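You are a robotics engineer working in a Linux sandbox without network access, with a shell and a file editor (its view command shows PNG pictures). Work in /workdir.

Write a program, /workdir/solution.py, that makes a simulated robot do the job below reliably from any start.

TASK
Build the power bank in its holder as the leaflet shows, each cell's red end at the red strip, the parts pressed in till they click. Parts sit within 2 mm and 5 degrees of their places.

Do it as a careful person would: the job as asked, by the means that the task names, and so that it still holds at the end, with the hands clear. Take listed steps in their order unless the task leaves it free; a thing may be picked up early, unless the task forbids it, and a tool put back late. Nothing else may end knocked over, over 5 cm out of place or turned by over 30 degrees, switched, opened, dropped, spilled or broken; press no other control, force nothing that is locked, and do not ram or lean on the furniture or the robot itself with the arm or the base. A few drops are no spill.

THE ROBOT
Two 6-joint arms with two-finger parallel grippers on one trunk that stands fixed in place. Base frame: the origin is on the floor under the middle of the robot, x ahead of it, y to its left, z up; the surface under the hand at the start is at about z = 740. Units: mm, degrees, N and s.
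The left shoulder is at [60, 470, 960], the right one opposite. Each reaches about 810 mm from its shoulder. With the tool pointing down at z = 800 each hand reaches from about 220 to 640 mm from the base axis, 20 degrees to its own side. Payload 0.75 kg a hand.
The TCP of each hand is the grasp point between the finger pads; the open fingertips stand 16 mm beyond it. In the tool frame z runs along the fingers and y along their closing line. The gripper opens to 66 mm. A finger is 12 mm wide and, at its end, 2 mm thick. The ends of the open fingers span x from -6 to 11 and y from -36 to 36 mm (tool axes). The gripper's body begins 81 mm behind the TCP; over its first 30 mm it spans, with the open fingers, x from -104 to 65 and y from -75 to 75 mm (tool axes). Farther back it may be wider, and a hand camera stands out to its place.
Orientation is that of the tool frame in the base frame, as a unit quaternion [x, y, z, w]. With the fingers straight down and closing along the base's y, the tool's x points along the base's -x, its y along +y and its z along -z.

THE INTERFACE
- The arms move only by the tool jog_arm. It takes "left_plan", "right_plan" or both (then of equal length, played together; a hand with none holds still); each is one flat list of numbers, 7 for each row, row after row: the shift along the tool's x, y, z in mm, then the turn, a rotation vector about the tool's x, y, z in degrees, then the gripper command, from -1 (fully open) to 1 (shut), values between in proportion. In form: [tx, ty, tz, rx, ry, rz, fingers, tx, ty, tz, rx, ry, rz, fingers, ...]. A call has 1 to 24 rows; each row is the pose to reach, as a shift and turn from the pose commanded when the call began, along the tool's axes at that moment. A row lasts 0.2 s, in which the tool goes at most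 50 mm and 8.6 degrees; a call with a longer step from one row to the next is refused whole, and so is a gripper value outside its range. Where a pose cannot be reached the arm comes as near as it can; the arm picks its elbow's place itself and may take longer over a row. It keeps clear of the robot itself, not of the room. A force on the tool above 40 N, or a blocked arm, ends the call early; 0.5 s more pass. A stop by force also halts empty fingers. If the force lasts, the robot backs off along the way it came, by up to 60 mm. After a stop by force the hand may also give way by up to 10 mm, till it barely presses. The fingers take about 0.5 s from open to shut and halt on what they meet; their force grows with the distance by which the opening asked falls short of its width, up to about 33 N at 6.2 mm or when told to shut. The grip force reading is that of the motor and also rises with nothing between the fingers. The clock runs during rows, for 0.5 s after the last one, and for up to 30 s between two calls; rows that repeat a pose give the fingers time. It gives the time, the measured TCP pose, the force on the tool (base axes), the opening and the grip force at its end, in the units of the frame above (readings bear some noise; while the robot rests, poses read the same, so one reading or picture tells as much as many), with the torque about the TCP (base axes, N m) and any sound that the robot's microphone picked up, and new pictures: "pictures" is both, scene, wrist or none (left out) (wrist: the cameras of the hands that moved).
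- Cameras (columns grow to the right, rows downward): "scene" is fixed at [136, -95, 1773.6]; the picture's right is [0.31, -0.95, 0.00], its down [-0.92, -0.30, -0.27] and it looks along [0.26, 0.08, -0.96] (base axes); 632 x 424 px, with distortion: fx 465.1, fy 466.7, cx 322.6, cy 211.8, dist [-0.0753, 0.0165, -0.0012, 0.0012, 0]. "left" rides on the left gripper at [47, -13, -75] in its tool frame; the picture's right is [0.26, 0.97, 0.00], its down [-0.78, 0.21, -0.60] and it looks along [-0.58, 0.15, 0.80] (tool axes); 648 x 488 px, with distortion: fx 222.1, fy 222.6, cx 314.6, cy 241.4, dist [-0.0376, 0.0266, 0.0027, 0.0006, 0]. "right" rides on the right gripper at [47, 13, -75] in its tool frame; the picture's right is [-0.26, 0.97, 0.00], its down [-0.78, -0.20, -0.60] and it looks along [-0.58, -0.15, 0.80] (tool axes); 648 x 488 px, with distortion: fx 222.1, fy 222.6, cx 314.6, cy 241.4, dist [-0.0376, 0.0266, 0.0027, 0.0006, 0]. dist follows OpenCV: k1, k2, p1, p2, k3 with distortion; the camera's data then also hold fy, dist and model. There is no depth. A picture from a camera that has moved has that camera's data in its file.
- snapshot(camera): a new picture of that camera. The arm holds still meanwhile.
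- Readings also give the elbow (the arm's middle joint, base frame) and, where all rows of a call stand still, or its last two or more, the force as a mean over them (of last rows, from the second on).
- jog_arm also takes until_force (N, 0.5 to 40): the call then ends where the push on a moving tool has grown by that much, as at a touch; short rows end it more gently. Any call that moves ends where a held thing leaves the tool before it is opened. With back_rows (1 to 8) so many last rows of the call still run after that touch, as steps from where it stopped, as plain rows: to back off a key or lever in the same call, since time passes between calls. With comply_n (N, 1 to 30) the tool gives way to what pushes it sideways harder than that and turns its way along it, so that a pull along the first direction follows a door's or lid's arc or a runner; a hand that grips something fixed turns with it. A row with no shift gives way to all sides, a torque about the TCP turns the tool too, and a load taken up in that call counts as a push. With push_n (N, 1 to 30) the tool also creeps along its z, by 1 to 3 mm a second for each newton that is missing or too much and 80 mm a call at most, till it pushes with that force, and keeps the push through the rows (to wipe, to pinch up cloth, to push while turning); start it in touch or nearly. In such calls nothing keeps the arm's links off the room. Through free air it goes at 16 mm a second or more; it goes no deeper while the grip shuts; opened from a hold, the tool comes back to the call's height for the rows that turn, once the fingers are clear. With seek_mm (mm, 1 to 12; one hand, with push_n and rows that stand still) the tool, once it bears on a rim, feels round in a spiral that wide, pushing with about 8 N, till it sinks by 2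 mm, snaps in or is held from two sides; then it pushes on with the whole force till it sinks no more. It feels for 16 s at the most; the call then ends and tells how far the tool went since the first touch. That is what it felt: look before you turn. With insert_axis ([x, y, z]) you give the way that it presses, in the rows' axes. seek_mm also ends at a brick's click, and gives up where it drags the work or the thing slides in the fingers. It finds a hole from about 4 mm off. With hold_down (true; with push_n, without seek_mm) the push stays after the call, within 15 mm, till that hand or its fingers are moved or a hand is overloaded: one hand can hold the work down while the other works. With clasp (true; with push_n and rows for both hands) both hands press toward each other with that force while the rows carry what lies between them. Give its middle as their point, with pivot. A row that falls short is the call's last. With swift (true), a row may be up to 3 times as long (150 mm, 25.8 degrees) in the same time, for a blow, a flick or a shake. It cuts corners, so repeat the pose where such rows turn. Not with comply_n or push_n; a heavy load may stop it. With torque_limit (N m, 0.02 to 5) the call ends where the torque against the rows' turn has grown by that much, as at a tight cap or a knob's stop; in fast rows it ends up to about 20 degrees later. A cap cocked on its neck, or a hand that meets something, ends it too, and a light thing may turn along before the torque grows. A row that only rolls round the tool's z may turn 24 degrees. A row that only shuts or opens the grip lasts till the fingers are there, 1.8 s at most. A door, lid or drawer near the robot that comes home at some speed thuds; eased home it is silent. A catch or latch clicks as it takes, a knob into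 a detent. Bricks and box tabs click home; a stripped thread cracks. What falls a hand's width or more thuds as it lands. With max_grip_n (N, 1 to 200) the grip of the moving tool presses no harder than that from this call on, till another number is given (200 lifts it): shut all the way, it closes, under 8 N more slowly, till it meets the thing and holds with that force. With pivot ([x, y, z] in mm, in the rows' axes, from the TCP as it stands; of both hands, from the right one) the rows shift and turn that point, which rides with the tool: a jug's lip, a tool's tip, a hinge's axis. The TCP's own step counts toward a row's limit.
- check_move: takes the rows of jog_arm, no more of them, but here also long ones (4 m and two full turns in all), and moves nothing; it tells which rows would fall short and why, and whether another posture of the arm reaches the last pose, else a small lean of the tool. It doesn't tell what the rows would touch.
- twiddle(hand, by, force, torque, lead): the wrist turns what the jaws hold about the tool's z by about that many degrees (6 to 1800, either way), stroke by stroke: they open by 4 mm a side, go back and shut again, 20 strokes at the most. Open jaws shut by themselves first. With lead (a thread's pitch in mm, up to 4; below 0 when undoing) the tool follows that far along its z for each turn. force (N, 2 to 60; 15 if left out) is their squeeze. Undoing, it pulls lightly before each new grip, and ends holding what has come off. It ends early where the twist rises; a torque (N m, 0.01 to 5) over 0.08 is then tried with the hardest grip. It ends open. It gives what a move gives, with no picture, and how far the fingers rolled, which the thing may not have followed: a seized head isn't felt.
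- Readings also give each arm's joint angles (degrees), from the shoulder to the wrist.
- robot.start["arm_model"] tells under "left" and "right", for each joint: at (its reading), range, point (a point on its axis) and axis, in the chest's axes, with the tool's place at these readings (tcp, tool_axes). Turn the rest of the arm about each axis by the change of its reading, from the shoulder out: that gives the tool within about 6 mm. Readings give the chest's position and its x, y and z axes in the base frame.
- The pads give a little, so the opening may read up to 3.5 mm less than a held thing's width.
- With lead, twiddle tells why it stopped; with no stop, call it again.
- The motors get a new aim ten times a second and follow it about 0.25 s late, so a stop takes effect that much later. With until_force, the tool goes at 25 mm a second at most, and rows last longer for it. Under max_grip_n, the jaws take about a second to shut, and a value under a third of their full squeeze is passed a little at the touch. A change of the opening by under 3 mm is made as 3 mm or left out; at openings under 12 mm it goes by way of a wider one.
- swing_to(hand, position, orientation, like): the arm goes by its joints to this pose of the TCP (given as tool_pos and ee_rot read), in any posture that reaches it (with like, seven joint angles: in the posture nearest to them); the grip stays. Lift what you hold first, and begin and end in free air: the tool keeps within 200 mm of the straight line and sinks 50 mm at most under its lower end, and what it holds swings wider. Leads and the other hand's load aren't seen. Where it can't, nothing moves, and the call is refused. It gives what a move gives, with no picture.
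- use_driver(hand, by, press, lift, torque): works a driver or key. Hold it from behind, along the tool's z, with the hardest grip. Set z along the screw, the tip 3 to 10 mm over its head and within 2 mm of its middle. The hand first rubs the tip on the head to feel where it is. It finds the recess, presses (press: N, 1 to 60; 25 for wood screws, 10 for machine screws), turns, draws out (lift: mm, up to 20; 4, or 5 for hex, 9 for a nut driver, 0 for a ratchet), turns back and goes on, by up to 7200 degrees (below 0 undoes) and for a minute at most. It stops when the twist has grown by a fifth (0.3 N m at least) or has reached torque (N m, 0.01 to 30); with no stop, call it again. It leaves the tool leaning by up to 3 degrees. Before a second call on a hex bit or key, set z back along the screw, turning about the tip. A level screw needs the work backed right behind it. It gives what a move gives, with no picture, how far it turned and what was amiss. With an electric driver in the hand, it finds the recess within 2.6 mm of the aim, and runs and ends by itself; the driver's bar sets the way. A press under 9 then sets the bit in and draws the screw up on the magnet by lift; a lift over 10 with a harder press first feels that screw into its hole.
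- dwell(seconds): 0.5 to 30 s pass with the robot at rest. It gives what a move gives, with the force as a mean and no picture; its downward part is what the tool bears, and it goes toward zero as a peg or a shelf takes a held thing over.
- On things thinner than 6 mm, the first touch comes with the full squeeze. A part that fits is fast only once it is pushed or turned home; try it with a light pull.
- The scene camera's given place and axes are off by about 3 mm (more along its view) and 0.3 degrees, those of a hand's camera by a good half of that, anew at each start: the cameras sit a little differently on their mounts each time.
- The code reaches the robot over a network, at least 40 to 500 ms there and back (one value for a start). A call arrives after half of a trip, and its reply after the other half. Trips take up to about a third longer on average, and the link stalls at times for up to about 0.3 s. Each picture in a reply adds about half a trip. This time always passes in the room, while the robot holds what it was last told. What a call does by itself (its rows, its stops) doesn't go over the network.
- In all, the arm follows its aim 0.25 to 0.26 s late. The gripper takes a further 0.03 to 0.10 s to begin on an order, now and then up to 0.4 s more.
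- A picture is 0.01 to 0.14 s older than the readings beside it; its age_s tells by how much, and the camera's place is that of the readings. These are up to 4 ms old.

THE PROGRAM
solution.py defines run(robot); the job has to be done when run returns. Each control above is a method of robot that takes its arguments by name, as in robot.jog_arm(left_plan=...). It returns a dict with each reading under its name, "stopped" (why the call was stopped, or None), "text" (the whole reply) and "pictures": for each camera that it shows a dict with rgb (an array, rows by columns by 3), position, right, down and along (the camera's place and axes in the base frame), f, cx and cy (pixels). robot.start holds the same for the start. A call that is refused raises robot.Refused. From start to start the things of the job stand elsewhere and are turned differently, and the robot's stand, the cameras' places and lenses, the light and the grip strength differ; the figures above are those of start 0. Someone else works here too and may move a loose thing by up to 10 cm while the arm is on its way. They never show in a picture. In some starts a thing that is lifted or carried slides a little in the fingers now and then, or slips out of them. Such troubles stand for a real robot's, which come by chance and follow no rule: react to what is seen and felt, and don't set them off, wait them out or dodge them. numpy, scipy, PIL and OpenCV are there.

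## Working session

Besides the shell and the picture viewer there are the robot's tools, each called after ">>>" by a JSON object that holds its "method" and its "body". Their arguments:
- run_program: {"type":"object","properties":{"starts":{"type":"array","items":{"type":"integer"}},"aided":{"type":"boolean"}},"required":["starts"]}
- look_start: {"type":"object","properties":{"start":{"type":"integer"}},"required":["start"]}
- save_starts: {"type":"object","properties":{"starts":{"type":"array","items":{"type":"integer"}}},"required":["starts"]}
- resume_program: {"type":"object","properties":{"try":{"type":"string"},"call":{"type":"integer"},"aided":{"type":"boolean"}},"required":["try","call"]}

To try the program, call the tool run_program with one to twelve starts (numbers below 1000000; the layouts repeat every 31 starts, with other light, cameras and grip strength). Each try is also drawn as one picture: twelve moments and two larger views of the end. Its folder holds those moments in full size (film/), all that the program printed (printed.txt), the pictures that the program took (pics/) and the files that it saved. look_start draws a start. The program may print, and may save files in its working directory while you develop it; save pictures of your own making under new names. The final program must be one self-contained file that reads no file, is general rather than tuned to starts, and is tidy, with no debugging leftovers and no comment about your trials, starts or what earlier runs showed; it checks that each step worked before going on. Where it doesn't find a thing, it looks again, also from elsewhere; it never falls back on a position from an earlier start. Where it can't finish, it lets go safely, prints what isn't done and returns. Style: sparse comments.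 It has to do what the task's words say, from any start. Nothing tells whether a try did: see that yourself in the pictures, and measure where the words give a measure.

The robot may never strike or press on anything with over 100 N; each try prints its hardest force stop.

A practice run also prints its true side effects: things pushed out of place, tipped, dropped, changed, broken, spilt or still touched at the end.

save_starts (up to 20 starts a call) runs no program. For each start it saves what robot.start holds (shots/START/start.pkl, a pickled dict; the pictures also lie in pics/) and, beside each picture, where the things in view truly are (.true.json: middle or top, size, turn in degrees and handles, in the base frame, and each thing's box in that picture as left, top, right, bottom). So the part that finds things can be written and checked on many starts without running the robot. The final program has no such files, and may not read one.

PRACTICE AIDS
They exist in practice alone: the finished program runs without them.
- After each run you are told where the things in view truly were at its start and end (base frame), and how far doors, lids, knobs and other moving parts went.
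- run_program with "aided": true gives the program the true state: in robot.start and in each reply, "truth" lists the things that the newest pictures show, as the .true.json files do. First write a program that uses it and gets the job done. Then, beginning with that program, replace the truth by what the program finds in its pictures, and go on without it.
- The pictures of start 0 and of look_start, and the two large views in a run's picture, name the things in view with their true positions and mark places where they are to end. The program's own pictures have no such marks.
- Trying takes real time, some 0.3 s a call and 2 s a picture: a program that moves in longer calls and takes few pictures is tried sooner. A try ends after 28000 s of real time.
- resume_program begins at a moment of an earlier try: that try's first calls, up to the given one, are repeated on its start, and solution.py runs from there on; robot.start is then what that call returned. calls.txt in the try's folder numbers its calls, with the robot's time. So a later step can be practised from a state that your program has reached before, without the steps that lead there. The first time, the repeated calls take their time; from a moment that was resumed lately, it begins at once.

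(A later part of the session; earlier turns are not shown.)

```bash
cd /workdir && cat src/c_vision.py
```

```text
# ---------------------------------------------------------------- fitting shapes to pictures

GAMMA = 2.2
CHROMA = np.array([[.58, .58, .58], [1.4, -1.4, 0], [.8, .8, -1.6]], np.float32)


def tones(rgb):
    """Lightness and the two parts of the hue, of which shade changes only the first."""
    return np.log(np.asarray(rgb, np.float32) + 8) @ (CHROMA.T / np.float32([1.74, 1.98, 1.96]))


def white_balance(rgb, gain):
    """The gains that give the mat its known colour, or the former ones where too little of it shows."""
    p = rgb[::4, ::4].reshape(-1, 3) * gain + 5
    mat = (p[:, 1] > 1.28 * p[:, 0]) & (np.abs(np.log(p[:, 2] / p[:, 1])) < 0.22) & (p[:, 1] > 50)
    return gain * MAT / (np.median(p[mat], 0) - 5) if mat.mean() > 0.08 else gain


class View:
    def __init__(self, picture, T=None, gain=np.ones(3), fingers=()):
        u, _, v = np.linalg.svd(np.c_[picture['right'], picture['down'], picture['along']])
        self.T = pose(picture['position'], u @ v) if T is None else T
        self.f = np.array([picture['f'], picture.get('fy', picture['f'])])
        self.centre = np.array([picture['cx'], picture['cy']])
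        self.dist = np.array(picture.get('dist', np.zeros(5)), float)
        self.gain = white_balance(picture['rgb'], gain)
        self.light = cv2.GaussianBlur(np.float32(picture['rgb'] * self.gain + 1) ** GAMMA, (0, 0), 0.6)
        self.rgb = self.light ** (1 / GAMMA)
        self.size = np.array(self.rgb.shape[1::-1])
        self.fingers, self.maps, self.depths = list(fingers), {}, None

    def tones(self):
        return np.moveaxis(tones(self.rgb), 2, 0)

    def likeness(self, colour):
        """How much each pixel looks like a colour, from 0 to 1."""
        if colour not in self.maps:
            (light, a, b), (own_light, own_a, own_b) = self.tones, tones(colour)
            vivid, own_vivid = np.hypot(a, b), np.hypot(own_a, own_b)
            grey = np.exp(-0.5 * (vivid / 0.16) ** 2)
            if colour == MIRROR:
                like = 1 - np.maximum(self.likeness(YELLOW), self.likeness(MINT))
            elif colour == WHITE:
                pale, reach = self.likeness(PALE), (int(60 * self.f[0] / (self.T[2, 3] - TABLE)) + 3,) * 2
                around = (cv2.blur(pale * light, reach) + 0.1 * tones(PALE)[0]) / (cv2.blur(pale, reach) + 0.1)
                bare = cv2.resize(cv2.erode(np.uint8(self.depths > 1e4), np.ones((3, 3))), tuple(self.size))
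                like = grey * np.clip(np.where(bare, (light - own_light + 1) * 1.5, (light - around - 0.02) * 9), 0, 1)
            elif own_vivid < 0.2:
                like = grey * np.exp(-0.5 * ((light - own_light) / 0.4) ** 2)
            else:
                off = np.arctan2(b * own_a - a * own_b, a * own_a + b * own_b)
                like = np.exp(-0.5 * (off / max(0.21, 0.11 / own_vivid)) ** 2) * np.clip(vivid / own_vivid * 3 - 0.6, 0, 1)
            self.maps[colour] = like.astype(np.float32)
        return self.maps[colour]

    def rays(self, pixels):
        K = np.array([[self.f[0], 0, self.centre[0]], [0, self.f[1], self.centre[1]], [0, 0, 1]])
        return cv2.undistortPoints(np.asarray(pixels, float).reshape(-1, 1, 2), K, self.dist)[:, 0]

    def cover(self, bodies):
        """Makes a coarse picture of how far off the fingers and the given bodies are."""
        grid = np.stack(np.meshgrid(*(np.arange(2, n, 4) for n in self.size)), -1)
        self.depths = self.cast(bodies + self.fingers, self.rays(grid))[0].reshape(grid.shape[:2])
        self.maps.pop(WHITE, None)

    def pixels(self, n):
        x, y = n[..., 0], n[..., 1]
        r = np.minimum(x * x + y * y, 9)
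        k1, k2, p1, p2, k3 = self.dist
        g = 1 + r * (k1 + r * (k2 + r * k3))
        bent = np.stack([x * g + 2 * p1 * x * y + p2 * (r + 2 * x * x), y * g + p1 * (r + 2 * y * y) + 2 * p2 * x * y], -1)
        return bent * self.f + self.centre

    def project(self, points):
        c = apply(inv(self.T), points)
        return self.pixels(c[..., :2] / np.maximum(c[..., 2:], 1e-3))

    def inside(self, pixels, margin=3):
        return ((pixels > margin) & (pixels < self.size - 1 - margin)).all(-1)

    def on_level(self, pixels, z):
        n = self.rays(pixels)
        d = np.c_[n, np.ones(len(n))] @ self.T[:3, :3].T
        return self.T[:3, 3] + d * ((z - self.T[2, 3]) / np.minimum(d[:, 2], -1e-6))[:, None]

    def cast(self, bodies, n):
        """Depth, body, solid and expected colour along rays given in normalised picture coordinates."""
        depth, hit = np.full(len(n), 1e5), np.full((len(n), 2), -1)
        colour = np.tile(np.multiply(MAT, 0.85), (len(n), 1))
        x, y = n.T.copy()
        for b, body in enumerate(bodies):
            shape, M = body.shape, inv(body.T) @ self.T
            c = apply(inv(M), shape.points)
            p = c[:, :2] / np.maximum(c[:, 2:], 1e-3)
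            low, high = np.minimum.reduceat(p, shape.first), np.maximum.reduceat(p, shape.first)
            near = np.flatnonzero(((n >= low.min(0)) & (n <= high.max(0))).all(1))
            if not len(near) or c[:, 2].max() < 1:
                continue
            rays, xs, ys = np.c_[n[near], np.ones(len(near))] @ M[:3, :3].T, x[near], y[near]
            for k, solid in enumerate(shape.solids):
                i = np.flatnonzero((xs >= low[k, 0]) & (xs <= high[k, 0]) & (ys >= low[k, 1]) & (ys <= high[k, 1]))
                if not len(i):
                    continue
                slope = rays[i] @ solid.normals.T + 1e-12
                t = -(solid.normals @ M[:3, 3] + solid.offsets) / slope
                entry = np.where(slope < 0, t, -1e9)
                face, t0 = entry.argmax(1), entry.max(1)
                ok = (t0 > 0) & (t0 < np.where(slope > 0, t, 1e9).min(1)) & (t0 < depth[near[i]])
                i = near[i[ok]]
                depth[i], hit[i] = t0[ok], (b, k)
                colour[i] = np.outer(0.7 + 0.3 * np.clip(solid.normals[face[ok]] @ body.T[2, :3], -0.5, 1), solid.colour)
        return depth, hit, colour

    def edge_points(self, bodies, limit):
        """Visible points on the edges of the fitted bodies."""
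        found = []
        for b, body in enumerate(bodies):
            if not body.fitted:
                continue
            s, M = body.shape, inv(self.T) @ body.T
            eye = inv(M)[:3, 3] - s.a
            f1, f2 = (eye * s.n1).sum(1) > 0, (eye * s.n2).sum(1) > 0
            A, B = apply(M, s.a), apply(M, s.b)
            e = np.flatnonzero(((f1 != f2) | (f1 & s.sharp)) & (A[:, 2] > 12) & (B[:, 2] > 12))
            pa, pb = A[e, :2] / A[e, 2:], B[e, :2] / B[e, 2:]
            keep = self.inside(self.pixels((pa + pb) / 2), -10)
            e, along = e[keep], (pb - pa)[keep]
            total = np.r_[0, np.cumsum(norm(along) * self.f[0])]
            step = max(1.5, total[-1] / limit)
            at = np.arange(step / 2, total[-1], step)
            i = np.searchsorted(total, at) - 1
            u, e = (at - total[i]) / (total[i + 1] - total[i]), e[i]
            found.append(np.c_[A[e] + (B[e] - A[e]) * u[:, None], unit(along[i])[:, ::-1] * (-1, 1),
                               np.full(len(e), b), s.owner[e], e, u, np.full(len(e), step)])
        found = np.vstack(found)
        c, normal, own = found[:, :3], found[:, 3:5], found[:, 5:7]
        n = c[:, :2] / c[:, 2:]
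        rays = n + np.array([-0.3, 0.3, -2.5, 2.5])[:, None, None] * normal / self.f[0]
        depth, hit, colour = (a.reshape(4, len(n), *a.shape[1:]) for a in self.cast(bodies, rays.reshape(-1, 2)))
        hidden = ((depth < c[:, 2] - 2.5) & (hit[..., 0] != own[:, 0])).any(0)
        step = (colour[1] - colour[0]) @ CHROMA.T
        keep = self.inside(self.pixels(n)) & (hit[:2] == own).all(2).any(0) & ~hidden & (norm(step) > 14)
        return dict(c=c[keep], n=n[keep], normal=normal[keep], step=step[keep], body=own[keep, 0].astype(int),
                    edge=found[keep, 7].astype(int), u=found[keep, 8], length=found[keep, 9])

    def crossings(self, e, reach):
        """For each edge point, the likeliest places of its colour step along the normal, and their quality."""
        pitch = 0.5 if reach < 10 else 1.0
        k = np.arange(-reach - 2 * pitch, reach + 2.5 * pitch, pitch)
        tangent = e['normal'][:, None, ::-1] * (-1, 1)
        profile = 0
        for side in (-0.8, 0.8):
            at = self.pixels(e['n'][:, None] + (k[:, None] * e['normal'][:, None] + side * tangent) / self.f[0])
            profile = profile + cv2.remap(self.light if reach < 5 else self.rgb, at.astype(np.float32), None, cv2.INTER_CUBIC,
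                                          borderMode=cv2.BORDER_REPLICATE) / 2
        if reach < 5:  # blur spreads light, so only there does an edge keep its place
            profile = profile * np.maximum(profile.mean(1, keepdims=True), 1) ** (1 / GAMMA - 1) / GAMMA
        profile = profile @ CHROMA.T
        trust = np.ones_like(e['step'])
        trust[:, 0] = 1 / np.hypot(1, norm(e['step'][:, 1:]) / 35)  # where the hue changes, lightness tells little
        step, slope = e['step'] * trust, (profile[:, 2:] - profile[:, :-2]) / (2 * pitch) * trust[:, None]
        g = (slope * unit(step)[:, None]).sum(2)
        left, mid, right = g[:, :-2], g[:, 1:-1], g[:, 2:]
        cosine = mid / (norm(slope[:, 1:-1]) + 1)
        strength = np.maximum(mid, 0) / (0.06 * norm(step)[:, None] + 1.5)
        quality = np.where((mid >= left) & (mid > right), np.maximum(cosine, 0) ** 4 * strength ** 2 / (1 + strength ** 2), 0)
        place = k[2:-2] + pitch * 0.5 * (left - right) / np.minimum(left - 2 * mid + right, -1e-6)
        best = np.argsort(-quality, axis=1)[:, :2 if reach < 5 else 4]
        return np.clip(np.take_along_axis(place, best, 1), -99, 99), np.take_along_axis(quality, best, 1)


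def freedom(movers, about, shifts, turns):
    """How far views or bodies may move together: one standard deviation along and round each vector."""
    shifts, turns = (np.eye(3) * v if np.ndim(v) < 2 else np.reshape(v, (-1, 3)) for v in (shifts, turns))
    rows = [np.r_[v, 0, 0, 0] for v in shifts if norm(v)]
    rows += [np.r_[np.cross(about, w), w] for w in np.radians(turns) if norm(w)]
    return movers, np.array(rows).T


def settle(J, place, quality, weight, theta, delta, widths):
    """Robust least squares for each row of delta, with the matches weighted anew at each width."""
    outer = (J[:, :, None] * J[:, None]).reshape(len(J), -1)
    for width in widths:
        w = quality * np.exp(-0.5 * ((place - (delta @ J.T)[..., None]) / width) ** 2)
        total = w.sum(2)
        gain = weight / (total + 0.15) / max(width, 0.8) ** 2
        H = ((gain * total) @ outer).reshape(len(delta), len(theta), -1) + np.eye(len(theta))
        delta = np.linalg.solve(H, ((gain * (w * place).sum(2)) @ J - theta)[..., None])[..., 0]
    score = np.log1p(total / 0.15) @ weight - 0.5 * ((theta + delta) ** 2).sum(1)
    best = score.argmax()
    return delta[best], H[best], score[best]


class Fit:
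    """Moves views and bodies within their freedoms till the bodies' edges lie on those in the pictures."""

    def __init__(self, scenes, freedoms, reaches=(16, 6, 3), limit=700):
        count = sum(basis.shape[1] for _, basis in freedoms) + 1  # the last lets small things look larger or smaller
        self.maps, column = {}, 0
        for movers, basis in freedoms:
            for mover in movers:
                self.maps.setdefault(mover, np.zeros((6, count)))[:, column:column + basis.shape[1]] = basis
            column += basis.shape[1]
        start = {mover: mover.T for mover in self.maps}
        self.theta, self.H, self.score = np.zeros(count), np.eye(count), 0
        for body in (b for _, bodies in scenes for b in bodies):
            body.support = body.seen = 0
        for reach in reaches:
            self.matches = [m for view, bodies in scenes if (m := self.match(view, bodies, reach, limit))]
            if not self.matches:
                return
            J, place, quality, weight = (np.concatenate([m[key] for m in self.matches])
                                         for key in ('J', 'place', 'quality', 'weight'))
            if reach > 8:
                i = np.arange(0, len(J), len(J) // 350 + 1)
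                data = J[i], place[i], quality[i], weight[i] * len(J) / len(i), self.theta
                delta, _, _ = settle(*data, self.guesses(*data, reach), np.linspace(reach / 5, 1.2, 7))
            else:
                delta, self.H, self.score = settle(J, place, quality, weight, self.theta, np.zeros((1, count)),
                                                   np.linspace(reach / 3, reach / 5, 5))
            self.theta = np.r_[(self.theta + delta)[:-1], 0]
            for mover, M in self.maps.items():
                mover.T = screw(M @ self.theta) @ start[mover]
        for m in self.matches:
            m['miss'] = m['place'] - (m['J'] @ delta)[:, None]
            m['good'] = (m['quality'] * (np.abs(m['miss']) < 1.2)).max(1) > 0.25
            for b, body in enumerate(m['bodies']):
                body.seen += m['length'][m['body'] == b].sum()
                body.support += m['length'][(m['body'] == b) & m['good']].sum()

    def match(self, view, bodies, reach, limit):
        bodies = bodies + view.fingers
        e = view.edge_points(bodies, limit)
        if not len(e['c']):
            return None
        e['place'], e['quality'] = view.crossings(e, reach)
        pull = np.c_[e['normal'], -(e['normal'] * e['n']).sum(1)] * view.f[0] / e['c'][:, 2:] @ view.T[:3, :3].T
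        points = apply(view.T, e['c'])
        rate = np.c_[pull, np.cross(points, pull)]
        still = np.zeros((6, len(self.theta)))
        e['J'] = np.zeros((len(rate), len(self.theta)))
        for b, body in enumerate(bodies):
            i = e['body'] == b
            e['J'][i] = rate[i] @ (self.maps.get(body, still) - self.maps.get(view, still))
            e['J'][i, -1] = 0.03 * ((points[i] - body.middle) * pull[i]).sum(1) * (body.shape.radius < 20)
        e['weight'] = np.minimum(e['length'], 6) / 4 * np.minimum(norm(e['step']) / 70, 1)
        return dict(e, view=view, bodies=bodies, pull=pull)

    @staticmethod
    def guesses(J, place, quality, weight, theta, reach):
        draws = np.random.default_rng(0).normal(size=(2500, len(theta))) * np.linspace(0, 1.3, 2500)[:, None] ** 0.3
        k = np.arange(-reach - 6, reach + 7)
        table = (quality[:, None] * np.exp(-0.5 * ((place[:, None] - k[:, None]) / (reach / 6)) ** 2)).sum(2)
        bins = np.clip(np.rint(draws @ J.T).astype(int) - k[0], 0, len(k) - 1)
        score = np.log1p(table / 0.15)[np.arange(len(J)), bins] @ weight - 0.5 * ((theta + draws) ** 2).sum(1)
        return draws[np.r_[0, np.argsort(-score)[:24]]]

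    def doubt(self, mover, point, other=None):
        """Covariance of the shift at a point and of the turn in degrees, of one mover against another."""
        M = self.maps.get(mover, 0) - self.maps.get(other, 0)
        M = np.r_[M[:3] + np.cross(M[3:].T, point).T, np.degrees(M[3:])]
        return M @ np.linalg.solve(self.H, M.T)


def share(body):
    """The part of a body's visible edges that the last fit found."""
    return body.support / (body.seen + 10)


class Marks:
    """Points on a shape with their colours, and points round its outline that should not have its main colour."""

    def __init__(self, shape, main, count, margin):
        rng, rows = np.random.default_rng(0), []
        self.colours = list(dict.fromkeys([main] + [s.colour for s in shape.solids]))
        corners = [s.points[s.hull.simplices] for s in shape.solids]
        areas = [norm(np.cross(c[:, 1] - c[:, 0], c[:, 2] - c[:, 0])) for c in corners]
        density = 6000 / sum(a.sum() for a in areas)
        for s, c, area in zip(shape.solids, corners, areas):
            i = rng.choice(len(c), int(area.sum() * density), p=area / area.sum())
            points, normals = (rng.dirichlet(np.ones(3), len(i))[..., None] * c[i]).sum(1), s.hull.equations[i, :3]
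            rows.append(np.c_[points, normals, np.full(len(i), self.colours.index(s.colour))][shape.distances(points + 0.03 * normals) > 0])
        rows = rng.permutation(np.vstack(rows))
        shares = np.bincount(rows[:, 6].astype(int)) ** 0.6
        rows = np.vstack([rows[rows[:, 6] == k][:int(count * part / shares.sum() + 0.5)] for k, part in enumerate(shares)])
        self.normals, self.colour = rows[:, 3:6], rows[:, 6].astype(int)
        half, ring = (shape.high - shape.low) / 2, []
        for (k, along), a, b in itertools.product(enumerate(np.eye(3)), SIDES, SIDES):
            n1, n2, n = a * np.roll(along, 1), b * np.roll(along, 2), int(count / 10 * half[k] ** 0.5 / (half ** 0.5).sum() + 0.8)
            ring += [np.r_[shape.middle + (n1 + n2) * (half + margin) + along * half * u, n1, n2]
                     for u in np.linspace(-1, 1, 2 * n + 1)[1::2]]
        self.ring, self.points = np.array(ring), np.vstack([rows[:, :3], np.array(ring)[:, :3]])

    def agreement(self, poses, views):
        """How well each pose agrees with the views' colours, up to 1, and how much of the shape they show."""
        count = len(self.normals)
        group = np.eye(3)[np.r_[self.colour > 0, np.full(len(self.ring), 2)]]
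        colour, hits, shown = np.r_[self.colour, np.zeros(len(self.ring), int)], *np.zeros((2, len(poses), 3))
        for view in views:
            like = np.array([view.likeness(c) for c in self.colours])
            M = (inv(view.T) @ poses).astype(np.float32)
            near = np.flatnonzero((M[:, 2, 3] > 15) & (np.abs(M[:, :2, 3]) < 1.7 * M[:, 2:3, 3]).all(1))
            for i in np.array_split(near, len(near) // 3000 + 1):
                c = np.float32(self.points) @ M[i, :3, :3].swapaxes(1, 2) + M[i, None, :3, 3]
                at = view.pixels(c[..., :2] / np.maximum(c[..., 2:], 1))
                x, y = np.moveaxis(np.clip(at + 0.5, 0, view.size - 3).astype(int), 2, 0)
                free = view.inside(at) & (c[..., 2] < view.depths[y // 4, x // 4] + group @ (4, 4, 25))
                eye = -(M[i, None, :3, 3] @ M[i, :3, :3])[:, 0]
                facing = np.maximum(eye @ self.normals.T - (self.points[:count] * self.normals).sum(1), 0)
                outline = (eye @ self.ring[:, 3:6].T > 0) != (eye @ self.ring[:, 6:].T > 0)
                weight = np.hstack([w / (w.sum(1, keepdims=True) + 1e-6) for w in (facing, outline)]) * free * view.f[0] / norm(eye)[:, None]
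                hits[i] += (weight * like[colour, y, x]) @ group
                shown[i] += weight @ group
        main, other, around = ((hits + (0, 0.014, 0.05)) / (shown + (0.12, 0.02, 0.1))).T
        return main * (0.6 + 0.5 * other) - around, shown[:, :2].sum(1)
```

```bash
cd /workdir && cat src/d_arm.py src/e_parts.py
```

```text
# ---------------------------------------------------------------- the arms

UPPER, KINK, FORE, HAND = 305.85, 11.227, 300.0, 199.8
MOUNTS = {'left': pose((47.08, -12.48, -75.46), turn((-31.173, -23.963, 72.406))),
          'right': pose((46.97, 12.46, -76.13), turn((-25.712, -33.354, 100.766)))}
LOWEST, HIGHEST = np.array([-120, -60, 28, -110, 10, -168]), np.array([120, 67.5, 160, 110, 118, 168])
STIFFNESS = np.array([0.75, 4.6, 3.96, 1.36, 0.65, 0.18])  # N m for each degree
PLAY = np.array([0.28, 0.78, 0.5, 0.18, 0.22, 0.35])  # degrees by which friction holds each joint back
ERROR_SIZES = np.r_[1, 1.5, 1.5, 3, 3, 3, 1e-3, 0.15, 0.3, 0.5, 0.7, 1e-3, 1, 1, 1.5, 0.3, 0.3, 0.3]
TIP = np.array([2.75, 0, 16])
OPEN = 66.0


class Setback(Exception):
    """A step did not work and has to be tried anew."""


class GiveUp(Exception):
    """The job cannot go on."""


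def spin(axis, degrees):
    c, s = np.cos(np.radians(degrees)), np.sin(np.radians(degrees))
    i, j = (axis + 1) % 3, (axis + 2) % 3
    R = np.zeros(np.shape(degrees) + (3, 3))
    R[..., axis, axis], R[..., i, i], R[..., j, j], R[..., j, i], R[..., i, j] = 1, c, c, s, -s
    return R


def linkage(shoulder, q):
    """A point on each joint's axis, the axes and the tool's pose, for one or many rows of joint angles."""
    q = np.moveaxis(np.asarray(q, float), -1, 0)
    waist = spin(2, q[0])
    elbow = shoulder + UPPER * (waist @ spin(1, q[1] + KINK))[..., 2]
    fore = waist @ spin(1, q[1] + q[2]) @ spin(2, q[3])
    wrist = elbow + FORE * fore[..., 2]
    T = np.zeros(q.shape[1:] + (4, 4))
    T[..., :3, :3] = fore @ spin(1, q[4]) @ spin(2, q[5])
    T[..., :3, 3], T[..., 3, 3] = wrist + HAND * T[..., :3, 2], 1
    points = np.stack(np.broadcast_arrays(shoulder, shoulder, elbow, wrist, wrist, wrist), -2)
    axes = np.stack([waist[..., 2], waist[..., 1], waist[..., 1], fore[..., 2], fore[..., 1], T[..., :3, 2]], -2)
    return points, axes, T


def angles(shoulder, T):
    """The joint angles for one or many poses of the tool; beyond its reach the arm is straight."""
    w = T[..., :3, 3] - HAND * T[..., :3, 2] - shoulder
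    d = norm(w)
    waist, slope = np.degrees(np.arctan2(w[..., 1], w[..., 0])), np.degrees(np.arccos(w[..., 2] / d))
    upper = slope - np.degrees(np.arccos(np.clip((UPPER ** 2 + d * d - FORE ** 2) / (2 * UPPER * d), -1, 1)))
    fore = slope + np.degrees(np.arccos(np.clip((FORE ** 2 + d * d - UPPER ** 2) / (2 * FORE * d), -1, 1)))
    M = np.swapaxes(spin(2, waist) @ spin(1, fore), -1, -2) @ T[..., :3, :3]
    wrist = np.degrees([np.arctan2(M[..., 1, 2], M[..., 0, 2]), np.arccos(np.clip(M[..., 2, 2], -1, 1)),
                        np.arctan2(M[..., 2, 1], -M[..., 2, 0])])
    return np.stack([waist, upper - KINK, fore - upper + KINK, *wrist], -1)


def weight_torques(points, axes, T):
    elbow, wrist = points[..., 2, :], points[..., 3, :]
    masses = ((0.8, (points[..., 0, :] + elbow) / 2, 1), (0.75, (elbow + wrist) / 2, 2), (1.0, T[..., :3, :] @ (15, 0, -120, 1), 5))
    return sum((np.cross(at[..., None, :] - points, -0.0098 * kg * Z) * axes).sum(-1) * (np.arange(6) <= last)
               for kg, at, last in masses)


class Arm:
    """One arm: where it truly is, and how far its aim must lead for its soft, sticky joints to follow."""

    def __init__(self, robot, side):
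        self.robot, self.side = robot, side
        self.sign = 1 if side == 'left' else -1
        self.shoulder = np.array([60, 470 * self.sign, 960.0])
        self.mount, self.error = MOUNTS[side], np.zeros(len(ERROR_SIZES))
        self.local = np.eye(4)  # what a close look adds to the calibration, good till the arm travels on
        self.play = np.c_[np.zeros(6), PLAY]
        self.play_doubt = np.tile(np.diag([0.3, 0.12]) ** 2, (6, 1, 1))
        self.clicked, self.ways, self.push = False, np.zeros(6), np.zeros(3)
        self.read(robot.start)
        self.aim, self.grip, self.gain = self.q - self.sag(self.q), OPEN, np.ones(3)
        self.held = self.hold = self.width = None

    def read(self, reply):
        self.reply, self.opening = reply, reply[self.side + '_opening']
        self.listen(reply)
        q = np.delete(np.array(reply[self.side + '_joint angles'], float), 2) * (-self.sign, 1, 1, -self.sign, 1, -self.sign)
        points, axes, T = linkage(self.shoulder, q)
        R = Rotation.from_quat(reply[self.side + '_ee_rot']).as_matrix()
        J = np.r_[np.radians(np.cross(axes, T[:3, 3] - points).T), 1.5 * axes.T, 1.5 * np.eye(6)]
        miss = np.r_[reply[self.side + '_tool_pos'] - T[:3, 3], 1.5 * turn_of(R @ T[:3, :3].T), np.zeros(6)]
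        self.q = q + np.linalg.lstsq(J, miss, rcond=None)[0]

    def listen(self, reply):
        self.clicked |= any(sound in str(reply.get('heard')) for sound in ('snap', 'click'))

    def tool_at(self, q, error=None):
        e = self.error if error is None else error
        bent = q + e[:6] + e[6:12] * weight_torques(*linkage(self.shoulder, q))
        return self.local @ linkage(self.shoulder, bent)[2] @ pose(e[12:15])

    def camera_at(self, q, error=None):
        e = self.error if error is None else error
        return self.tool_at(q, e) @ turned(self.mount, e[15:], TIP)

    def joints_for(self, T):
        q = angles(self.shoulder, inv(self.local) @ T @ pose(-self.error[12:15])) - self.error[:6]
        return q - self.error[6:12] * weight_torques(*linkage(self.shoulder, q))

    @property
    def tool(self):
        return self.tool_at(self.q)

    @property
    def tip(self):
        return apply(self.tool, TIP)

    def sag(self, q):
        weight = (0, 0.145, 0, 0, 0.5, 0) * weight_torques(*linkage(self.shoulder, q))
        return self.play[:, 0] + (0, -0.05, 0.5, 0, 0.05, 0) + weight - self.give(q, self.push)

    def give(self, q, force, at=TIP):
        """How far the joints' aims must lead for a point of the tool to push with a force."""
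        points, axes, T = linkage(self.shoulder, q)
        return (np.cross(apply(T, at)[..., None, :] - points, np.asarray(force)[..., None, :] / 1000) * axes).sum(-1) / STIFFNESS

    def leads(self, path):
        """The aims that take the joints along a path, and the way each joint goes last."""
        path = np.vstack([self.q, path])
        ways = np.clip(np.diff(path, axis=0) / 0.02, -1, 1)
        ways = np.vstack([ways[0], ways])
        return path - self.sag(path) + ways * self.play[:, 1], ways[-1]

    def learn(self, before):
        """Takes in how far each joint fell short of its aim in a free move."""
        travel, ways = np.abs(self.q - before), self.ways
        drift = 0.03 + 0.008 * min(travel[:5].sum(), 25)
        miss = self.q - self.aim - self.sag(self.q) + ways * self.play[:, 1]
        noise = 0.09 + np.array([0, 0.03, 0.07, 0, 0.04, 0]) / np.tan(np.radians(np.clip(self.q[2] - KINK, 10, 90))) ** 2
        for j in range(6):
            P = self.play_doubt[j] = self.play_doubt[j] + np.diag([drift, drift / 10]) ** 2
            h = np.array([1, -ways[j]])
            if abs(ways[j]) == 1 and travel[j] > 0.1:
                gain = P @ h / (h @ P @ h + noise[j] ** 2)
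                self.play[j] += gain * np.clip(miss[j], -1, 1)
                self.play_doubt[j] = P - np.outer(gain, h @ P)
        self.play[:, 1] = np.clip(self.play[:, 1], 0.03, 1.3)

    def line(self, T, step=10, start=None):
        """Joint angles along the straight way of the tool to a pose, slower toward the end."""
        start = self.tool if start is None else start
        far, angle = gap(start, T)
        u = np.linspace(0, 1, int(max(far / step, angle / 5)) + 3)[1:]
        return self.joints_for(np.array([blend(start, T, v) for v in 1 - (1 - u) ** 1.5]))

    def swing(self, aim):
        """Sets the aim outright, which rows cannot do."""
        T = linkage(self.shoulder, aim)[2]
        like = np.insert(aim * (-self.sign, 1, 1, -self.sign, 1, -self.sign), 2, 0)
        try:
            reply = self.robot.swing_to(hand=self.side, position=T[:3, 3].tolist(), like=like.tolist(),
                                        orientation=Rotation.from_matrix(T[:3, :3]).as_quat().tolist())
        except self.robot.Refused:
            return send({self: aim})
        self.read(reply)
        self.aim = self.q if reply['stopped'] else aim
        return reply


def hand(T, opening, fitted=False):
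    """The two fingers and the gripper's body."""
    return [Body(shape, T @ pose(Y * side * np.clip(opening, 0, OPEN) / 2), fitted) for shape, side in zip(FINGERS, SIDES)] + \
           [Body(PALM, T, False)]


def send(aims, pictures='none'):
    """Plays rows of joint aims for one arm or both, cut up so that the robot accepts them."""
    arms = list(aims)
    robot = arms[0].robot
    rows = np.stack([np.vstack([arm.aim, aims[arm]]) for arm in arms], 1)
    rows[1:] += np.maximum(KINK + 15.5 - rows[1:, :, 2:3], 0) * (0, -0.5, 1, 0, -0.5, 0)  # a straighter elbow is refused
    poses = [linkage(arm.shoulder, rows[:, k])[2] for k, arm in enumerate(arms)]
    steps = np.max([[max(np.divide(gap(A, B), (44, 7.8))) for A, B in zip(P, P[1:])] for P in poses], 0)
    steps = np.maximum(steps, np.abs(np.diff(rows, axis=0)).max((1, 2)) / 12)
    rows = np.vstack([np.linspace(a, b, int(n) + 2)[1:] for a, b, n in zip(rows, rows[1:], steps)])
    for start in range(0, len(rows), 24):
        now, plans = rows[start:start + 24], {}
        for k, arm in enumerate(arms):
            relative = inv(linkage(arm.shoulder, arm.aim)[2]) @ linkage(arm.shoulder, now[:, k])[2]
            fingers = np.full(len(now), 1 - 2 * np.clip(arm.grip / OPEN, 0, 1))
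            plans[arm.side + '_plan'] = np.c_[relative[:, :3, 3], turn_of(relative), fingers].ravel().tolist()
        try:
            reply = robot.jog_arm(**plans, pictures=pictures if start + 24 >= len(rows) else 'none')
        except robot.Refused as refusal:
            raise Setback(refusal)
        cut = reply['stopped'] or next((key for key in reply if 'out of reach' in key), None)
        for k, arm in enumerate(arms):
            arm.read(reply)
            arm.aim = arm.q if cut else now[-1, k]
        if cut:
            raise Setback(cut)
    return reply


def move(paths, pictures='none', free=True, wait=1):
    """Takes arms along their joint paths."""
    before, aims = {arm: arm.q for arm in paths}, {}
    rows = max(len(np.reshape(path, (-1, 6))) for path in paths.values()) + 1 + wait
    for arm, path in paths.items():
        lead, arm.ways = arm.leads(np.reshape(path, (-1, 6)))
        aims[arm] = np.vstack([lead] + [lead[-1]] * (rows - len(lead)))
    reply = send(aims, pictures)
    for arm in paths if free else []:
        arm.learn(before[arm])
    return reply


# ---------------------------------------------------------------- the parts: their places and the ways to hold them

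def grasps(close, width, tips, tilts, rise=5, cost=0.0):
    """Tool poses in a part's frame that pinch along an axis, tilted about it, with their widths and costs."""
    found = []
    for tip, tilt, flip in itertools.product(np.reshape(tips, (-1, 3)), tilts, SIDES):
        z = turn(close * tilt) @ -Z
        R = np.c_[np.cross(close * flip, z), close * flip, z]
        found.append((pose(tip + Z * rise * abs(np.sin(np.radians(tilt))) - R @ TIP, R), width, cost + abs(tip[0]) / 60))
    return found


def small_grasps(close, width, height):
    tilts = [0, 12, 24, 36, 42, 48, 54, 66, 78, 90]
    return [g for sign in SIDES for tilt in tilts[sign < 0:]
            for g in grasps(close, width, Z * height + turn(close * sign * tilt) @ Z * 1.2 * (tilt > 20), [sign * tilt], 0)]


TILTS = np.arange(-48, 49, 8)
UPRIGHT, ON_FACE, ON_SIDE, UPSIDE_DOWN = (pose(rotation=turn(v)) for v in (0 * X, 90 * X, 90 * Y, 180 * X))
STRIP_GRIPS = -56, -44, -30, -15, 0, 15, 30, 44, 56
HALF_TURN = [UPRIGHT, flat(0, 0, 0, 180)]


class Kind:
    """A sort of thing: how it looks and may lie, the turns that leave it the same, and the ways to hold it."""

    def __init__(self, name, colour, lies=(UPRIGHT,), symmetries=(UPRIGHT,), grips=(), rests=0, drop=1, entry=1.7, count=1, turn=180):
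        self.name, self.shape, self.entry, self.count, self.turn = name, SHAPES[name], entry, count, turn
        self.step = np.clip(np.sort(self.shape.high - self.shape.low)[1] / 4, 3, 14)
        self.marks, self.sketch = Marks(self.shape, colour, 140, 1.5 + self.step / 3), Marks(self.shape, colour, 30, 1.5 + self.step)
        self.lies, self.symmetries, self.rests, self.drop = np.array(lies), np.array(symmetries), lies[:rests], drop
        self.grips, self.widths, self.costs = (np.array([g[k] for g in grips]) for k in range(3))
        self.axis, self.thin = {'cell': X, 'button': Z}.get(name), bool(self.shape.high[1] < 2)
        self.nose = 8 * (name == 'cell')

    def likes(self, T, other):
        """The pose that looks the same as T and is turned least from another."""
        options = T @ self.symmetries
        if self.axis is not None:
            options = [S @ pose(rotation=turn(self.axis * twist_about(inv(S) @ other, self.axis))) for S in options]
        return min(options, key=lambda S: gap(S, other)[1])


def twist_about(T, axis):
    q = Rotation.from_matrix(T[:3, :3]).as_quat()
    return wrap(2 * np.degrees(np.arctan2(q[:3] @ axis, q[3])))


def plate(name, colour, thickness, places):
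    return Kind(name, colour, (UPRIGHT, ON_FACE), HALF_TURN, grasps(Y, thickness, [(x, 0, 10.5) for x in places], TILTS), drop=3, entry=9, turn=90)


KINDS = {kind.name: kind for kind in (
    Kind('holder', AMBER, turn=30), Kind('long tray', PALE, turn=45), Kind('short tray', PALE, turn=60), Kind('lid', STEEL),
    Kind('charger', GREEN, grips=grasps(X, 34.1, (0, -7.5, 5), TILTS), rests=1),
    Kind('cell', MINT, symmetries=[pose(rotation=turn(X * a)) for a in (0, -10, 10, -20, 20, -30, 30)],
         grips=grasps(Y, 18, [(x, 0, -3) for x in (-24, -12, 0, 12, 24)], TILTS, 4), rests=1, drop=10, entry=16, count=6),
    plate('red strip', RED, 2, STRIP_GRIPS), plate('white strip', WHITE, 2, STRIP_GRIPS),
    plate('guard', BLUE, 3, (-23, -12, 0, 12, 23)),
    Kind('torch', YELLOW, (UPRIGHT, ON_SIDE, ON_FACE, UPSIDE_DOWN), HALF_TURN, small_grasps(X, 10, 7) + small_grasps(Y, 12, 7), 3),
    Kind('button', ORANGE, (UPRIGHT, ON_FACE),
         [flat(0, 0, 0, yaw) @ end for yaw in range(0, 360, 15) for end in (UPRIGHT, shifted(UPSIDE_DOWN, 17 * Z))], small_grasps(X, 9, 8.5), 2),
    Kind('gauge', WHITE, (UPRIGHT, ON_FACE, ON_SIDE, UPSIDE_DOWN), HALF_TURN, small_grasps(X, 26, 8) + small_grasps(Y, 11, 8), 2))}
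LEVELS = {SHAPES['long tray']: [6], SHAPES['short tray']: [6, 15], SHAPES['lid']: [13], SHAPES['shell']: [FLOOR, 26]}
BOARD = flat(0, POCKET, FLOOR + 0.5, 0)
STEPS = [('charger', BOARD)] + [(name, BOARD @ flat(*SOCKETS[name][:2], 2.5, 0)) for name in ('torch', 'gauge', 'button')] + \
        [('guard', flat(0, SLOT, FLOOR, 0)), ('red strip', flat(34.1, 20.7, FLOOR, 90)), ('white strip', flat(-34.1, 20.7, FLOOR, 90))] + \
        [('cell', flat(0, y, FLOOR + 9, 0)) for y in BAYS[::-1]] + [('lid', flat(0, 0, 25.9, 0))]


class Part(Body):
    def __init__(self, name, T):
        super().__init__(SHAPES[name], T)
        self.name, self.kind, self.symmetries = name, KINDS[name], KINDS[name].symmetries
        self.seated, self.score, self.failures = False, 0, 0

    @property
    def foot(self):
        return apply(self.T, self.shape.points)[:, 2].min()


def resting(shape, T, level):
    """The pose raised or lowered till the shape stands on a level."""
    return shifted(T, Z * (level - apply(T, shape.points)[:, 2].min()))


# ---------------------------------------------------------------- finding things in pictures

def borne(points, supports, level):
    """Which of the points have something right under them at a level, and room above."""
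    def distances(z):
        p = np.c_[points, np.full(len(points), z)]
        return np.min([np.full(len(p), z - TABLE)] + [b.shape.distances(apply(inv(b.T), p)) for b in supports], 0)
    return (distances(level) < 3) & (distances(level + 3) > -2)


def candidates(kind, lies, views, supports, region, limit):
    """Rough poses at which a thing's colours agree with the views, the best first."""
    shape, marks, step, poses = kind.shape, kind.marks, kind.step, []
    yaws = np.linspace(-180, 180, int(np.clip(6 * shape.radius / step, 12, 60)), endpoint=False)
    turns = np.array([flat(0, 0, 0, yaw) for yaw in yaws if abs(yaw) <= kind.turn])
    pixels = [np.argwhere(v.likeness(marks.colours[0])[::2, ::2] > 0.5)[:, ::-1] * 2 for v in views]
    levels = {TABLE} | {round(b.T[2, 3] + h) for b in supports for h in LEVELS.get(b.shape, [])}
    for lie, level, stand in itertools.product(lies, levels, (0, 20) if kind.name == 'lid' else (0,)):
        T = resting(shape, lie, level + stand)
        middle = apply(T, shape.middle)
        seeds = np.vstack([np.zeros((0, 3))] + [v.on_level(p, middle[2]) for v, p in zip(views, pixels) if len(p)])
        seeds = np.rint(seeds[region(seeds), :2] / step).astype(int)
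        votes = np.zeros((512, 512), np.float32)
        np.add.at(votes, tuple(seeds.T + 200), 1)
        votes = cv2.blur(votes, (9, 9) if kind.name == 'holder' else (3, 3))
        seeds = np.argwhere(votes > 0.15)
        seeds = (seeds[np.argsort(-votes[tuple(seeds.T)])] - 200) * step
        seeds = seeds[borne(seeds, supports, level)][:1500]
        found = np.tile(turns @ shifted(T, -middle * (1, 1, 0)), (len(seeds), 1, 1, 1))
        found[..., :2, 3] += seeds[:, None]
        poses.append(found.reshape(-1, 4, 4))
    poses, rng = np.concatenate(poses), np.random.default_rng(0)
    for body, u in itertools.product(supports, (-0.7, 0, 0.7)):
        spine = apply(inv(body.T), apply(poses, shape.middle + X * u * shape.high[0]))
        near = np.flatnonzero(((spine > body.shape.low - 5) & (spine < body.shape.high + 5)).all(1))
        poses = np.delete(poses, near[body.shape.distances(spine[near]) < min(shape.high - shape.middle) - 5], 0)
    for pattern in (kind.sketch, marks):
        poses = poses[np.argsort(-pattern.agreement(poses, views)[0])[:1500]]
    poses = distinct(kind, poses, 3 * limit + 6)
    for size in (0.7, 0.5, 0.35, 0.2) if len(poses) else ():
        steps = rng.normal(size=(50, 4)) * size * (step, step, 2.5, yaws[1] - yaws[0]) * (np.arange(50) > 0)[:, None]
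        slides = rng.normal(size=50) * size * shape.high[0] / 7 * (np.arange(50) % 2)
        tried = np.array([[shifted(turned(T, Z * s[3], apply(T, shape.middle)), s[:3] + T[:3, 0] * (1, 1, 0) * slide)
                           for s, slide in zip(steps, slides)] for T in poses])
        score = marks.agreement(tried.reshape(-1, 4, 4), views)[0].reshape(len(poses), -1)
        poses = tried[np.arange(len(poses)), score.argmax(1)][np.argsort(-score.max(1))]
    return distinct(kind, poses, limit)


def distinct(kind, poses, limit):
    """The first of the poses that differ from one another."""
    kept = []
    while len(poses) and len(kept) < limit:
        kept.append(poses[0])
        near = norm(apply(poses, kind.shape.middle) - apply(poses[0], kind.shape.middle)) < max(6, kind.shape.radius / 3)
        same = (poses[0] @ kind.symmetries)[:, None, :3, :3]
        alike = (poses[:, :3, :3] * same).sum((2, 3)).max(0) > 1 + 2 * np.cos(np.radians(30))
        poses = poses[~(near & alike)]
    return np.array(kept)


def refine(part, views, others, size=3.0, reaches=(10, 5, 3), gripping=False):
    """Fits a lying thing in several views, as the last of them sees it, and gives it a score."""
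    lean = size / 2 if gripping else 2 * size if part.shape.radius < 70 else size / 4
    shifts, axes = size, np.diag([lean, lean, min(3 * size, 60 * size / part.shape.radius)])
    if gripping and part.kind.thin:  # edge-on, little but its heading and its place across can be told
        shifts, axes = part.T[:3, :3].T * [[size / 8], [size], [size / 8]], part.T[None, :3, 2] * size / 2
    if part.kind.axis is not None:
        along = part.T[:3, :3] @ part.kind.axis
        axes = axes - np.outer(axes @ along, along)
    for body in others:
        body.fitted = False
    part.fitted = True
    seeing = [v for v in views if part.kind.marks.agreement(part.T[None], [v])[1][0] > 0.15]
    starts = [v.T for v in seeing]
    Fit([(v, [part] + others) for v in seeing],
        [freedom([part], part.middle, shifts, axes)] + [freedom([v], v.T[:3, 3], 0.002 * norm(v.T[:3, 3] - part.middle), 0.1) for v in seeing], reaches, 250)
    weights = (0.3, 0.8) if part.name == 'white strip' else (1, 0.5)  # in shade it has the colour of its tray
    part.score = np.dot(weights, (part.kind.marks.agreement(part.T[None], views)[0][0], share(part)))
    if seeing:
        part.T = starts[-1] @ inv(seeing[-1].T) @ part.T
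    for view, T in zip(seeing, starts):
        view.T = T
    if part.kind.thin and part.T[2, 2] > 0.95:  # a slight lean is hard to see, and the fingers take it out
        part.T = turned(part.T, -part.T[:3, 0] * np.degrees(np.arcsin(part.T[2, 1])), apply(part.T, 13 * Z))


def search(name, views, others, region, wanted=1, lies=None, hints=()):
    """The likeliest places of a kind of thing, fitted and scored, the best first."""
    kind = KINDS[name]
    for view in views:
        view.cover(others)
    rough = candidates(kind, kind.lies if lies is None else lies, views, others, region, wanted + 2) if region else []
    found = [Part(name, T) for T in [*hints, *rough]]
    for k, part in enumerate(found):
        refine(part, views, others)
        part.score += 0.2 * (k < len(hints))
    return sorted((p for p in found if p.score > 0.5 and share(p) > (0.55 if name == 'white strip' else 0.25)), key=lambda p: -p.score)
```

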